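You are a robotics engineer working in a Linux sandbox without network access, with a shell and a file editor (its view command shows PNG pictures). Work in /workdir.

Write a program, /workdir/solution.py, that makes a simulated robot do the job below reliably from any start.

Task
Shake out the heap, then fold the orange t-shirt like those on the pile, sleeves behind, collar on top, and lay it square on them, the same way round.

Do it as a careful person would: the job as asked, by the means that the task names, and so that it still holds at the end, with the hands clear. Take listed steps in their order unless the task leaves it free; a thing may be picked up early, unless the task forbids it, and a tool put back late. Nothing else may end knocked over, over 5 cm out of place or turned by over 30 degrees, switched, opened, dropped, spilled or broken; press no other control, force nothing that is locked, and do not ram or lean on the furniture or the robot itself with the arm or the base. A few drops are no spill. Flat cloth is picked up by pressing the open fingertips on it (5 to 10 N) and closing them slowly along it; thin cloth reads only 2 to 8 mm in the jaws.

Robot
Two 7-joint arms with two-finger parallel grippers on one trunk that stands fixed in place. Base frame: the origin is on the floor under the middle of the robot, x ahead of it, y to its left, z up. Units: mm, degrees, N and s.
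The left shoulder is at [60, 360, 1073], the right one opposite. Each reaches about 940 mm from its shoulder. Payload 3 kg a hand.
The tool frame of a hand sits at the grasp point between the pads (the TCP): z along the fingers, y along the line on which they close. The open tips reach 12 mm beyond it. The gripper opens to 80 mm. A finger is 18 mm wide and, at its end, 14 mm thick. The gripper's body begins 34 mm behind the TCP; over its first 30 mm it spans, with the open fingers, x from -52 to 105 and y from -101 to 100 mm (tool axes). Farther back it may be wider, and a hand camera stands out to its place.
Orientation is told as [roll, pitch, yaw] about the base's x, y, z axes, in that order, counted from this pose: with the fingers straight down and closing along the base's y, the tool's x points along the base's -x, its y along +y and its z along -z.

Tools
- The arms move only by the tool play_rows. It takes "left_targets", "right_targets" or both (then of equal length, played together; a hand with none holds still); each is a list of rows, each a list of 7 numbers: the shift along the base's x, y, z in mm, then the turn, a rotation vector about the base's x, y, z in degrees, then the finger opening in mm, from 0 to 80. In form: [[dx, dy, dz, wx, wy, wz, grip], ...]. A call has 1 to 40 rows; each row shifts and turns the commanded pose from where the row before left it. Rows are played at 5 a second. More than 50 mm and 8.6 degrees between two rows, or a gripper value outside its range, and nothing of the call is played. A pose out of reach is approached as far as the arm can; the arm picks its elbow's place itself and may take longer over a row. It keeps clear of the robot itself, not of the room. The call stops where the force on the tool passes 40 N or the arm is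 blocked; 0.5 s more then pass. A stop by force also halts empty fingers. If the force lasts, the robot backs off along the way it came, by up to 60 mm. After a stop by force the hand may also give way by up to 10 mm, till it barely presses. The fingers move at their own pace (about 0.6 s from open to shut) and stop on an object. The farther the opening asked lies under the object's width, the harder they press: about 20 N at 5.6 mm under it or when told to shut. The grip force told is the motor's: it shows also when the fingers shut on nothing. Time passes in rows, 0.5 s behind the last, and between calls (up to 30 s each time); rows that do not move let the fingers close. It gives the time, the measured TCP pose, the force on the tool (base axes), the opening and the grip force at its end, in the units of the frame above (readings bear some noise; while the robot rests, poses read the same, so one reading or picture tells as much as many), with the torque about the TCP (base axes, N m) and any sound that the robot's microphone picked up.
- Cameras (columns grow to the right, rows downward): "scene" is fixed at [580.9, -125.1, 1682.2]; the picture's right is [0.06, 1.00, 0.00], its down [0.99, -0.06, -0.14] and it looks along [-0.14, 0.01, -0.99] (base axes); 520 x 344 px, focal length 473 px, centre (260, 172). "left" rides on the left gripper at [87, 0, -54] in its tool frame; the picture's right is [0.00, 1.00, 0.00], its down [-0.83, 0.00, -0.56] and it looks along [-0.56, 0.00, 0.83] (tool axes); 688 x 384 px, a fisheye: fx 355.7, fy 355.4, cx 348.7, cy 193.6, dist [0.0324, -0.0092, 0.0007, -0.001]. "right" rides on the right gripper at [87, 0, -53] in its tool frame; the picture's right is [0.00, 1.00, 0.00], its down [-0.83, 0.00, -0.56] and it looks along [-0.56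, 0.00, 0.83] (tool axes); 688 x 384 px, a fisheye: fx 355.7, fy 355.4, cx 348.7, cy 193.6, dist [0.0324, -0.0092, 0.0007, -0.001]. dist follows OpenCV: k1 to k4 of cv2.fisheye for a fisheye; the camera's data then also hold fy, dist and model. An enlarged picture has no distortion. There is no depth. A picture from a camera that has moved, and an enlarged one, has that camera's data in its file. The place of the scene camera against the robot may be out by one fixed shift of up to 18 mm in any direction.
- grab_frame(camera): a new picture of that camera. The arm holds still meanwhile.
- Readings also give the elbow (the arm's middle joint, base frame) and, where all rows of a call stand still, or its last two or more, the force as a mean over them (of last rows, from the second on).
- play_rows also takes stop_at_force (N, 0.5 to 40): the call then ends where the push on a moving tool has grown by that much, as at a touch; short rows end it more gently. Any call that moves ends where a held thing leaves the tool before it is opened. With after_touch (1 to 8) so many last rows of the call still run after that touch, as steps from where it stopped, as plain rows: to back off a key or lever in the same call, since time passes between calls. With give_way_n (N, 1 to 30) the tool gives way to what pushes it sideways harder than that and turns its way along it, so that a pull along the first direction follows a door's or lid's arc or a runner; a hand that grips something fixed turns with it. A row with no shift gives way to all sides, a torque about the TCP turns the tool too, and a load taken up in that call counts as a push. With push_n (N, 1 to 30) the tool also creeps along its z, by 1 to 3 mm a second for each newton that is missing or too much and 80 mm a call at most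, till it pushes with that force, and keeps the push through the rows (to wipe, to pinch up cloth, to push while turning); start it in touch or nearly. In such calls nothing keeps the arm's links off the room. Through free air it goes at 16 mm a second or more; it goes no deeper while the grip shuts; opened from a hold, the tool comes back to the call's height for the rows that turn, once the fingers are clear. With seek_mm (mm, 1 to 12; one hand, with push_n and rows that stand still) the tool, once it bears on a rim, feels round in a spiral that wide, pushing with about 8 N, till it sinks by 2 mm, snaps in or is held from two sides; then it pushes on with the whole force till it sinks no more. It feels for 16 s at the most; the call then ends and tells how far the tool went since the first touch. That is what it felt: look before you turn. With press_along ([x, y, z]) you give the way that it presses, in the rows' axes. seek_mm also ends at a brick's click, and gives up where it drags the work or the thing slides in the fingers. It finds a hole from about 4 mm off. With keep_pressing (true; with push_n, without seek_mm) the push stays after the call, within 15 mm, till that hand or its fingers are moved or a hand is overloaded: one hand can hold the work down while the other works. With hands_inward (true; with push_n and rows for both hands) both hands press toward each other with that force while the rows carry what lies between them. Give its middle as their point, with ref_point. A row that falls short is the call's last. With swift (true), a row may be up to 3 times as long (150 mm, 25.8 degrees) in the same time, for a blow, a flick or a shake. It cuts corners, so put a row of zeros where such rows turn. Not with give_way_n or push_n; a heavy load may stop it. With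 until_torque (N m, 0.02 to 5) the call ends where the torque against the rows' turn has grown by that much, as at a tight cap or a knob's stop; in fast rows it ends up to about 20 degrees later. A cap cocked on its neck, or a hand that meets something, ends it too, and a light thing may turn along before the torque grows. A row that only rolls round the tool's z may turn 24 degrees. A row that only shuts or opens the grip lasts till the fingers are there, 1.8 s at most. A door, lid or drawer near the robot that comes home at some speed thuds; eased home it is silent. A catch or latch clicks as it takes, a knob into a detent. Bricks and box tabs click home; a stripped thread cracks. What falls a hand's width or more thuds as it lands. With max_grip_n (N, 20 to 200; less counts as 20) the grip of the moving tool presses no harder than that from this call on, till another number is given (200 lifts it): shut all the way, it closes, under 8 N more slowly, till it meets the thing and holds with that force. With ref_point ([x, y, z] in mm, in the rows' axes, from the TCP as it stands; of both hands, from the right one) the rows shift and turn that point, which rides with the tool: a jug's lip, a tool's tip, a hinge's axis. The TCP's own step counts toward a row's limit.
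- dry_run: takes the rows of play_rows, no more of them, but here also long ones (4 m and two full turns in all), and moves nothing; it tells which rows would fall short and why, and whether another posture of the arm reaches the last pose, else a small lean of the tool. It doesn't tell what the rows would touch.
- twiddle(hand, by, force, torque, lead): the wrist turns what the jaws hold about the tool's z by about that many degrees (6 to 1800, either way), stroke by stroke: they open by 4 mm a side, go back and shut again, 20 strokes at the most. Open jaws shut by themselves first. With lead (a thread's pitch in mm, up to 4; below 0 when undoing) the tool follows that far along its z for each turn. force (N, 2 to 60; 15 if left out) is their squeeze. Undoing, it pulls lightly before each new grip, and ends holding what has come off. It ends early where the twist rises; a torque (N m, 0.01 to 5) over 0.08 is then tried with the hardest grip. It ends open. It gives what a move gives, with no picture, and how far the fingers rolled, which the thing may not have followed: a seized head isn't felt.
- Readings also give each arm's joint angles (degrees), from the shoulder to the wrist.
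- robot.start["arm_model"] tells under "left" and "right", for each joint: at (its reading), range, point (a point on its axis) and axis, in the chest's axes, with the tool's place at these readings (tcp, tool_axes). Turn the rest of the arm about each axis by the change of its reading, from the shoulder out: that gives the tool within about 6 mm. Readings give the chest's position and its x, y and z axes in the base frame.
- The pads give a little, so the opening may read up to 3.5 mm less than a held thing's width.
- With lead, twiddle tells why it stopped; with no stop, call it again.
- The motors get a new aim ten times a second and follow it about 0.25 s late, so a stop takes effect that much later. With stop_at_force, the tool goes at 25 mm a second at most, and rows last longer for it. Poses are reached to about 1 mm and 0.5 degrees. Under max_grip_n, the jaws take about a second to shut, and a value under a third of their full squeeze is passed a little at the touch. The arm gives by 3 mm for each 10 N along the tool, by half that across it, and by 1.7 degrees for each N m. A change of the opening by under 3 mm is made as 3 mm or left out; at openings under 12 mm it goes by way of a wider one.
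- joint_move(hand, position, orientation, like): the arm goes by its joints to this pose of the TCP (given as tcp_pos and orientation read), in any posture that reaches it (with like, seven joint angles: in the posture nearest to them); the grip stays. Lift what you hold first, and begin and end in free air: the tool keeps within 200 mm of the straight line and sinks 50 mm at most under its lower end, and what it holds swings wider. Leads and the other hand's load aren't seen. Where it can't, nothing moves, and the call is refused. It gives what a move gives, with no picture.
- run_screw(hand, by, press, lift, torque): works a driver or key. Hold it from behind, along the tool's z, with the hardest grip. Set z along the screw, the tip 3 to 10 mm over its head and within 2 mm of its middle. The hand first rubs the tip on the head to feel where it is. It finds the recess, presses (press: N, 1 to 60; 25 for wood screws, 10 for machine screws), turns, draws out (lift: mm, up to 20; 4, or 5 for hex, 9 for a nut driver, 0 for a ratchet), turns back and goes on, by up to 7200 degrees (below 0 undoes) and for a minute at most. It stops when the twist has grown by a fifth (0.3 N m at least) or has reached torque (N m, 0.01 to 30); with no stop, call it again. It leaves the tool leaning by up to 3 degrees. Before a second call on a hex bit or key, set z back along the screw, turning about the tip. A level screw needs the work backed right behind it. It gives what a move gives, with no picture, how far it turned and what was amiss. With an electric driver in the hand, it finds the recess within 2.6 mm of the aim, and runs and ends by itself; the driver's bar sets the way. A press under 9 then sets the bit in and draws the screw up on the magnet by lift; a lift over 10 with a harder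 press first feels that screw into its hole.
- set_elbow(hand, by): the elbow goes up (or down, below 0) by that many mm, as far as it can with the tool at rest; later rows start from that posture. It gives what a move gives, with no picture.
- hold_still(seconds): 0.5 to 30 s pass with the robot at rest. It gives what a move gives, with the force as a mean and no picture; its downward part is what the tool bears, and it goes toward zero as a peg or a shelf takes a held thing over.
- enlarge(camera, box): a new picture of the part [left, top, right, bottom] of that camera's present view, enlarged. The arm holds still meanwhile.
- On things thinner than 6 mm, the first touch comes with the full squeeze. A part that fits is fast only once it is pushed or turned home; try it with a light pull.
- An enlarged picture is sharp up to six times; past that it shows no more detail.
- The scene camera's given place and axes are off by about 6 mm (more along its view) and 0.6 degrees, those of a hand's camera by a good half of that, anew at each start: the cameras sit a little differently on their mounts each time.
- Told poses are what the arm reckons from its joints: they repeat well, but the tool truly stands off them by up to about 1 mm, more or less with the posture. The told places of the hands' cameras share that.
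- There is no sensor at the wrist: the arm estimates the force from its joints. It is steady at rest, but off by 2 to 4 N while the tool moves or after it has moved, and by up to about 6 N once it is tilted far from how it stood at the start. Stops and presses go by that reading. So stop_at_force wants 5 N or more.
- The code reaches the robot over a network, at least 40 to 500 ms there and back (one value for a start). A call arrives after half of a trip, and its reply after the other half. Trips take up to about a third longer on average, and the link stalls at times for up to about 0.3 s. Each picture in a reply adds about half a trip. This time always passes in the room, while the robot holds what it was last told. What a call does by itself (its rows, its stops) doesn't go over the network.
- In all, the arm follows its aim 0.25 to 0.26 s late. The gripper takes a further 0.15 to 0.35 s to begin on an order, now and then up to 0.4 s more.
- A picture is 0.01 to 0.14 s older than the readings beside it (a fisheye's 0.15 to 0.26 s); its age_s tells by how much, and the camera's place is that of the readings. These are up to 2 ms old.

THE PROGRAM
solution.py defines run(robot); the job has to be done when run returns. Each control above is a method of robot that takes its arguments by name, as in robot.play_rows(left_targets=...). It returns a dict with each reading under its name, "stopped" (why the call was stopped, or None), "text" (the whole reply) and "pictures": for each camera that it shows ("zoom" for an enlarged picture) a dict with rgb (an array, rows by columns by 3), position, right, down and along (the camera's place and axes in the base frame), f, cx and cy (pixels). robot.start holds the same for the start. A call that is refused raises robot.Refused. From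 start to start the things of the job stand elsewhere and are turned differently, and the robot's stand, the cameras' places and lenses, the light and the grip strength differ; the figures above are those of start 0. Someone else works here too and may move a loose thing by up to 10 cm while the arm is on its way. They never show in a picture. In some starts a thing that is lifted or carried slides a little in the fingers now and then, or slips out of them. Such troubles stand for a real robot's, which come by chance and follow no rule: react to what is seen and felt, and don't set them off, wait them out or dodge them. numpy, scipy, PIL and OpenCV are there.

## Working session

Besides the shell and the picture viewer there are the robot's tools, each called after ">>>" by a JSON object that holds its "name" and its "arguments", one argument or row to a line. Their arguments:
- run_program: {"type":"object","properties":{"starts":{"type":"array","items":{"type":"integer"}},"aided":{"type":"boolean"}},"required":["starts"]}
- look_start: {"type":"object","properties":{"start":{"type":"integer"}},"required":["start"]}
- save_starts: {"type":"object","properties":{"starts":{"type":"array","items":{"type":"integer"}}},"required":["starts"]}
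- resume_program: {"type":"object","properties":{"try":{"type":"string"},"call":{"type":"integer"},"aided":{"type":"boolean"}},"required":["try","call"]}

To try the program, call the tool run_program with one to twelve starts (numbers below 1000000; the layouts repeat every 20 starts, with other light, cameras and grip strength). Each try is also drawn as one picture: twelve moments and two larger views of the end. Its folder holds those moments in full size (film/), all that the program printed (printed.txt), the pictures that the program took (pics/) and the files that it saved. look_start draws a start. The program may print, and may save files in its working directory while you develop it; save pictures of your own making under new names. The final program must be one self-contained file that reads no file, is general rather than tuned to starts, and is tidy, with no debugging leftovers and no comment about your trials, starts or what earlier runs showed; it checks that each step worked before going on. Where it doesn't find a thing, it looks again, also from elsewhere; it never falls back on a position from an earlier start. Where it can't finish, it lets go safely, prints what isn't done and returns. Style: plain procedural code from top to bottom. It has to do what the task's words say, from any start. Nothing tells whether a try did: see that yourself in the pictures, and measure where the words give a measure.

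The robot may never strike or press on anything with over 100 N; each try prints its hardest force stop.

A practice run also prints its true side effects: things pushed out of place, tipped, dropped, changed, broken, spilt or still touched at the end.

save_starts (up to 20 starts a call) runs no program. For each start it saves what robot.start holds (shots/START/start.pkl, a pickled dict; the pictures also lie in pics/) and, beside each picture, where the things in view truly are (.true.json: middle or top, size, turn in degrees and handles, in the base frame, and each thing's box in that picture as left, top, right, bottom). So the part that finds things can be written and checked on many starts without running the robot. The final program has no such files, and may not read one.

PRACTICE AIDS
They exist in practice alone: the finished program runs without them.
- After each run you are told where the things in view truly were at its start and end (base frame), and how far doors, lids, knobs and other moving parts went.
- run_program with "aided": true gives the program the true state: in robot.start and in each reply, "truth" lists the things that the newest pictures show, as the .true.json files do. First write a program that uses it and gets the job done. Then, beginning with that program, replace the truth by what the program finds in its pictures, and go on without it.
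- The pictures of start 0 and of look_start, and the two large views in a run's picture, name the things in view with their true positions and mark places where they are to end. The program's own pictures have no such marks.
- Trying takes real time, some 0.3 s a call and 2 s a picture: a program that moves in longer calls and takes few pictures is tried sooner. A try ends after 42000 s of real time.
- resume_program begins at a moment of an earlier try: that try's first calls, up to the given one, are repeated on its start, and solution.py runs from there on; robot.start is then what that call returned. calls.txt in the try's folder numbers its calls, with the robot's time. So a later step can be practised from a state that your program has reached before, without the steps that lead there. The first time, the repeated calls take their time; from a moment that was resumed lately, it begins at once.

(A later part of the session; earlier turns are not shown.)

>>> {"name": "run_program", "arguments": {
  "starts": [2,4,0,3,17,7],
  "aided": true
}}

```text
start 2: the program ran to its end; ended at 102 s after 57 calls; force stops 0; side effects: none; picture: runs/014_start2/film.png
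truly, at the start (base frame, mm): small t-shirt middle [612.0, -149.0, 772.0], its own corners (two of the hem, then the upper outer ends) [[691.0, -145.0, 741.0], [619.0, -154.0, 741.0], [563.0, -51.0, 741.0], [667.0, -226.0, 741.0]], the middle of its top edge [528.0, -127.0, 745.0], 20% lying open
truly, at the end (base frame, mm): small t-shirt middle [612.0, -149.0, 772.0], its own corners (two of the hem, then the upper outer ends) [[691.0, -145.0, 741.0], [619.0, -154.0, 741.0], [563.0, -51.0, 741.0], [667.0, -226.0, 741.0]], the middle of its top edge [528.0, -127.0, 745.0], 20% lying open; folded t-shirt middle [627.0, 443.0, 771.0], turned -90.0 degrees; folded t-shirt middle [642.0, 441.0, 750.0], turned -90.0 degrees
done 2

start 4: the program ran to its end; ended at 99 s after 54 calls; force stops 0; side effects: none; picture: runs/014_start4/film.png
truly, at the start (base frame, mm): small t-shirt middle [615.0, -127.0, 775.0], its own corners (two of the hem, then the upper outer ends) [[622.0, -83.0, 741.0], [642.0, -133.0, 742.0], [624.0, -243.0, 741.0], [557.0, -87.0, 741.0]], the middle of its top edge [614.0, -157.0, 796.0], 18% lying open
truly, at the end (base frame, mm): small t-shirt middle [615.0, -127.0, 775.0], its own corners (two of the hem, then the upper outer ends) [[622.0, -83.0, 741.0], [642.0, -133.0, 742.0], [624.0, -243.0, 741.0], [557.0, -87.0, 741.0]], the middle of its top edge [614.0, -157.0, 796.0], 18% lying open
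done 4

start 0: the program ran to its end; ended at 106 s after 60 calls; force stops 0; side effects: none; picture: runs/014_start0/film.png
truly, at the start (base frame, mm): small t-shirt middle [612.0, -149.0, 772.0], its own corners (two of the hem, then the upper outer ends) [[691.0, -145.0, 741.0], [619.0, -154.0, 741.0], [563.0, -51.0, 741.0], [667.0, -226.0, 741.0]], the middle of its top edge [528.0, -127.0, 745.0], 20% lying open; folded t-shirt middle [594.0, 464.0, 771.0], turned -66.0 degrees; folded t-shirt middle [606.0, 460.0, 750.0], turned -69.0 degrees
truly, at the end (base frame, mm): small t-shirt middle [612.0, -149.0, 772.0], its own corners (two of the hem, then the upper outer ends) [[691.0, -145.0, 741.0], [619.0, -154.0, 741.0], [563.0, -51.0, 741.0], [667.0, -226.0, 741.0]], the middle of its top edge [528.0, -127.0, 745.0], 20% lying open; folded t-shirt middle [553.0, 454.0, 771.0], turned -63.0 degrees
done 0

start 3: the program ran to its end; ended at 80 s after 51 calls; force stops 0; side effects: none; picture: runs/014_start3/film.png
truly, at the start (base frame, mm): small t-shirt middle [612.0, -149.0, 772.0], its own corners (two of the hem, then the upper outer ends) [[691.0, -145.0, 741.0], [619.0, -154.0, 741.0], [563.0, -51.0, 741.0], [667.0, -226.0, 741.0]], the middle of its top edge [528.0, -127.0, 745.0], 20% lying open
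truly, at the end (base frame, mm): small t-shirt middle [612.0, -149.0, 772.0], its own corners (two of the hem, then the upper outer ends) [[691.0, -145.0, 741.0], [619.0, -154.0, 741.0], [563.0, -51.0, 741.0], [667.0, -226.0, 741.0]], the middle of its top edge [528.0, -127.0, 745.0], 20% lying open; folded t-shirt middle [592.0, 391.0, 771.0], turned -61.0 degrees; folded t-shirt middle [604.0, 395.0, 750.0], turned -62.0 degrees
done 3

start 17: the program ran to its end; ended at 88 s after 56 calls; force stops 0; side effects: none; picture: runs/014_start17/film.png
truly, at the start (base frame, mm): small t-shirt middle [615.0, -127.0, 775.0], its own corners (two of the hem, then the upper outer ends) [[622.0, -83.0, 741.0], [642.0, -133.0, 742.0], [624.0, -243.0, 741.0], [557.0, -87.0, 741.0]], the middle of its top edge [614.0, -157.0, 796.0], 18% lying open; folded t-shirt middle [604.0, 434.0, 771.0], turned -64.0 degrees
truly, at the end (base frame, mm): small t-shirt middle [615.0, -127.0, 775.0], its own corners (two of the hem, then the upper outer ends) [[622.0, -83.0, 741.0], [642.0, -133.0, 742.0], [624.0, -243.0, 741.0], [557.0, -87.0, 741.0]], the middle of its top edge [614.0, -157.0, 796.0], 18% lying open; folded t-shirt middle [557.0, 430.0, 771.0], turned -62.0 degrees; folded t-shirt middle [574.0, 430.0, 750.0], turned -63.0 degrees
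done 17

start 7: the program ran to its end; ended at 96 s after 51 calls; force stops 0; side effects: none; picture: runs/014_start7/film.png
truly, at the start (base frame, mm): small t-shirt middle [618.0, -131.0, 772.0], its own corners (two of the hem, then the upper outer ends) [[539.0, -135.0, 741.0], [611.0, -126.0, 741.0], [667.0, -229.0, 741.0], [563.0, -54.0, 741.0]], the middle of its top edge [702.0, -153.0, 745.0], 21% lying open
truly, at the end (base frame, mm): small t-shirt middle [618.0, -131.0, 772.0], its own corners (two of the hem, then the upper outer ends) [[539.0, -135.0, 741.0], [611.0, -126.0, 741.0], [667.0, -229.0, 741.0], [563.0, -54.0, 741.0]], the middle of its top edge [702.0, -153.0, 745.0], 21% lying open; folded t-shirt middle [632.0, 448.0, 771.0], turned -111.0 degrees; folded t-shirt middle [645.0, 443.0, 750.0], turned -112.0 degrees
done 7
```

```bash
cd /workdir; for k in 2 4 0 3 17 7; do echo "== $k"; grep -v "^ *[0-9]* *[0-9.]* *\(glide\|pic\)" runs/014_start$k/log.txt | grep -v "STOP" | cut -c1-150 | sed -E 's/^ *//' | tr '\n' '|' | sed -E 's/[0-9]+ +[0-9.]+ side/s/g; s/apart//g'; echo; grep "glide<shove" runs/014_start$k/log.txt | sed -E 's/.*L (\[[^]]*\]) miss ([0-9]+).*F (\[[^]]*\]).*/\1\3/' | tr '\n' ' '; echo; done
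```

```text
== 2
28  16.4 touch [600,-350,752] a move was stopped: stopped in row 18 (right hand): the force on the tool changed by as much as was asked; the command|42  20.1 pile [648,445] -1.2 truth [[650,445],-2.0,[660,435],-5.0]|120  44.8 drawn [587,288,-1.2] [599,291] -2.2 truth [[601,291],-3.0,[615,288],-4.0]|120  44.8 back 0 10|188  66.8 home [[627,443],0.0,[642,441],0.0]|196  71.8 joint_move left [-1.4,6.4,-7.8,109,1.1,64.5,-9.7] [640,450,1080]|204  74.5 joint_move right [-1.2,6.4,-8.1,109,1.2,64.8,-9.6] [639,-450,1080]|s 60 7 70  149|s 60 7 50  121|s 60 14 70  139|s 60 14 50  101|s 60 20 70  139|s 60 20 50  101|s -60 7 70  139|s -60 7 50  101|s -60 14 70  139|s -60 14 50  100|s -60 20 70  140|s -60 20 50  101|
[685,577,901][0,-1,0] [684,556,760][-2,0,1] [679,531,760][-2,1,1] [672,516,760][0,-2,-1] [666,501,760][-2,0,0] [660,484,760][0,0,1] [654,468,760][-1,0,2] [648,453,760][0,-2,2] [642,438,761][-1,2,0] [636,421,760][0,0,2] [630,407,760][1,-1,1] [623,391,760][0,0,1] [625,431,900][0,0,0] [567,157,900][0,0,-1] [568,178,760][0,-1,0] [573,204,760][-1,0,0] [580,221,760][-1,-3,1] [585,238,759][1,-1,2] [590,255,761][-1,1,1] [596,272,760][0,2,0] [601,289,760][0,1,0] [606,306,760][0,0,0] [612,324,760][0,-2,2] [618,340,760][0,0,3] [616,301,900][0,-1,0] 
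== 4
23  14.7 touch [600,-350,752] a move was stopped: stopped in row 16 (right hand): the force on the tool changed by as much as was asked; the command|38  18.7 pile [628,479] -18.4 truth [[624,480],-19.0,[630,471],-21.0]|97  41.8 drawn [543,373,-18.4] [556,373] -20.6 truth [[552,373],-21.0,[565,369],-22.0]|97  41.8 back 35 14|149  63.7 home [[623,477],-23.0,[636,473],-25.0]|155  68.2 joint_move left [2.6,6.7,-11.8,109,1.5,65.0,-9.7] [640,450,1080]|159  70.2 joint_move right [3.1,6.6,-12.5,109,1.9,64.7,-9.9] [640,-449,1080]|s 60 7 70  148|176  77.3 TEXT clock: 77.3 | left hand out of reach, approached as far as the arm can: row 1 (row 1: the arm would meet the other arm; short by 25.0 |s 60 7 50  122|s 60 14 70  139|s 60 14 50  101|s 60 20 70  139|s 60 20 50  102|s -60 7 70  140|s -60 7 50  99.8|s -60 14 70  139|s -60 14 50  101|s -60 20 70  139|s -60 20 50  101|
[702,594,900][-2,-1,1] [696,575,760][-1,0,0] [682,553,760][0,0,0] [671,540,760][0,-1,1] [661,526,760][-1,1,0] [651,514,760][0,2,0] [640,499,760][-1,0,0] [629,487,760][0,0,2] [619,473,760][0,2,1] [609,460,760][0,0,0] [621,498,899][0,-1,-1] [484,248,901][0,-2,0] [492,270,764][-1,-1,-1] [504,290,764][-1,-4,1] [513,303,766][-3,-4,2] [521,316,765][-3,-5,6] [531,329,765][-4,-6,10] [541,344,764][-5,-5,9] [549,355,764][-4,-7,9] [558,370,764][-5,-8,12] [568,383,764][-6,-8,11] [554,349,894][-1,-1,-1] 
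== 0
25  13.8 touch [599,-351,753] a move was stopped: stopped in row 14 (right hand): the force on the tool changed by as much as was asked; the command|42  18.3 pile [592,464] 24.9 truth [[594,464],24.0,[606,460],21.0]|108  43.1 drawn [575,277,5.0] [561,286] 2.5 truth [[564,282],3.0,[583,286],2.0]|108  43.1 back 45 10|180  70.0 home [[553,454],27.0,[566,456],26.0]|185  74.3 joint_move left [1.1,6.5,-10.3,109,1.3,64.7,-9.8] [640,450,1080]|190  76.3 joint_move right [-2.0,6.5,-7.1,109,1.1,64.4,-9.8] [641,-450,1079]|s 60 7 70  148|222  83.5 TEXT clock: 83.5 | left hand out of reach, approached as far as the arm can: row 1 (row 1: the arm would meet the other arm; short by 26.0 |s 60 7 50  121|s 60 14 70  140|s 60 14 50  99.3|s 60 20 70  139|s 60 20 50  100|s -60 7 70  140|s -60 7 50  100|s -60 14 70  138|s -60 14 50  101|s -60 20 70  140|s -60 20 50  100.0|
[584,598,899][0,2,1] [593,580,760][0,1,-2] [596,554,760][-1,1,0] [594,539,760][-2,1,0] [593,521,760][0,1,1] [592,504,760][-1,0,1] [590,487,760][-2,1,-1] [590,470,760][0,1,-1] [588,453,761][-2,1,1] [587,437,759][-1,2,0] [585,419,760][-1,0,0] [584,402,760][-2,2,-1] [583,385,760][-1,2,-1] [579,426,899][-2,0,-2] [546,142,901][0,-1,1] [546,163,760][0,0,0] [548,189,761][-1,-1,2] [552,204,760][-1,-2,3] [555,220,760][1,-4,4] [558,237,760][0,-3,1] [562,254,760][-1,-2,2] [564,270,760][-1,0,0] [568,286,760][0,-1,3] [572,302,760][-2,-1,2] [575,318,760][0,-1,1] [578,334,760][0,-2,2] [581,352,760][0,-3,4] [598,316,899][-1,0,0] 
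== 3
25  14.9 touch [600,-351,752] a move was stopped: stopped in row 16 (right hand): the force on the tool changed by as much as was asked; the command|38  18.2 pile [626,389] 33.7 truth [[632,390],32.0,[644,386],30.0]|80  34.1 drawn [628,280,8.7] [602,285] 7.4 truth [[609,285],6.0,[627,291],6.0]|80  34.1 back 45 10|118  49.7 home [[592,391],29.0,[604,395],28.0]|121  53.3 joint_move left [0.700,6.5,-9.9,109,1.1,64.6,-9.7] [640,450,1080]|123  55.1 joint_move right [3.8,6.6,-13.1,109,1.7,64.6,-9.8] [640,-449,1080]|s 60 7 70  150|139  61.9 TEXT clock: 61.9 | left hand out of reach, approached as far as the arm can: row 1 (row 1: the arm would meet the other arm; short by 26.0 |s 60 7 50  122|s 60 14 70  139|s 60 14 50  100|s 60 20 70  139|s 60 20 50  101|s -60 7 70  139|s -60 7 50  100|s -60 14 70  139|s -60 14 50  102|s -60 20 70  138|s -60 20 50  99.7|
[602,521,901][2,0,1] [615,504,759][0,1,2] [619,482,760][0,1,2] [620,464,760][1,0,2] [621,452,760][0,2,2] [622,435,760][0,1,2] [623,420,760][1,1,2] [623,404,760][0,1,2] [624,388,760][-2,0,0] [618,428,900][2,0,1] [586,142,899][-2,0,3] [585,164,760][-1,-1,2] [587,190,761][-1,-2,1] [594,207,760][-1,-2,4] [597,225,760][1,-2,2] [603,243,760][0,-1,2] [608,261,760][-1,0,1] [612,279,760][-2,-2,0] [634,245,900][0,1,1] 
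== 17
27  16.3 touch [600,-350,751] a move was stopped: stopped in row 18 (right hand): the force on the tool changed by as much as was asked; the command|40  19.5 pile [602,436] 26.0 truth [[604,434],26.0,[616,429],24.0]|90  38.0 drawn [590,278,5.0] [572,282] 6.3 truth [[573,279],6.0,[595,287],2.0]|90  38.0 back 0 10|137  56.6 home [[557,430],28.0,[574,430],27.0]|141  60.0 joint_move left [1.4,6.5,-10.7,109,1.1,64.6,-9.6] [640,450,1080]|145  62.0 joint_move right [2.0,6.4,-11.3,109,1.4,64.3,-9.8] [640,-450,1080]|s 60 7 70  150|159  68.8 TEXT clock: 68.8 | left hand out of reach, approached as far as the arm can: row 1 (row 1: the arm would meet the other arm; short by 26.0 |s 60 7 50  122|s 60 14 70  140|s 60 14 50  99.8|s 60 20 70  139|s 60 20 50  102|s -60 7 70  139|s -60 7 50  101|s -60 14 70  139|s -60 14 50  99.6|s -60 20 70  140|s -60 20 50  99.8|
[593,570,900][3,1,1] [602,551,759][2,0,0] [606,526,760][3,3,0] [604,509,760][2,-1,0] [602,491,760][2,1,-2] [602,474,760][4,0,-2] [602,457,760][2,2,0] [600,439,759][4,0,-1] [599,421,760][3,1,-2] [598,404,760][4,2,0] [597,387,760][1,0,-1] [594,427,900][0,0,0] [557,145,900][2,2,2] [555,168,760][3,1,0] [557,192,760][3,0,-1] [561,210,760][4,1,-1] [564,226,760][3,0,-1] [569,244,760][3,1,-1] [571,261,760][2,1,-1] [576,278,760][4,0,-2] [579,296,760][1,2,-1] [584,312,760][2,0,0] [586,329,760][2,0,-1] [605,294,899][2,0,-1] 
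== 7
28  16.1 touch [600,-350,752] a move was stopped: stopped in row 18 (right hand): the force on the tool changed by as much as was asked; the command|43  19.9 pile [637,453] -20.0 truth [[643,456],-21.0,[648,448],-23.0]|95  40.7 drawn [567,370,-20.0] [577,366] -22.2 truth [[582,367],-23.0,[594,365],-23.0]|95  40.7 back 35 14|140  61.0 home [[632,448],-21.0,[645,443],-22.0]|145  65.9 joint_move left [-0.700,6.3,-8.4,109,1.0,64.4,-9.5] [640,450,1080]|150  68.6 joint_move right [-3.6,6.3,-5.5,109,0.800,64.8,-9.3] [639,-450,1080]|s 60 7 70  147|s 60 7 50  118|s 60 14 70  140|s 60 14 50  101|s 60 20 70  139|s 60 20 50  100|s -60 7 70  139|s -60 7 50  101|s -60 14 70  139|s -60 14 50  100|s -60 20 70  140|s -60 20 50  99.4|
[716,567,901][0,-1,-1] [706,546,760][-1,0,0] [694,526,760][0,0,-1] [685,515,760][-1,0,-1] [674,503,760][-1,-1,-1] [665,490,760][0,0,0] [654,479,760][-1,-1,-1] [645,467,760][0,0,0] [634,455,760][0,0,-1] [649,493,900][-2,0,1] [503,242,901][-1,0,-1] [512,264,764][-1,-1,0] [526,284,764][-1,0,0] [535,299,765][-2,-2,2] [545,315,765][-4,-2,4] [555,328,765][-5,-3,6] [566,343,764][-6,-4,7] [575,358,764][-4,-5,7] [563,322,897][-1,-1,-1] 
```

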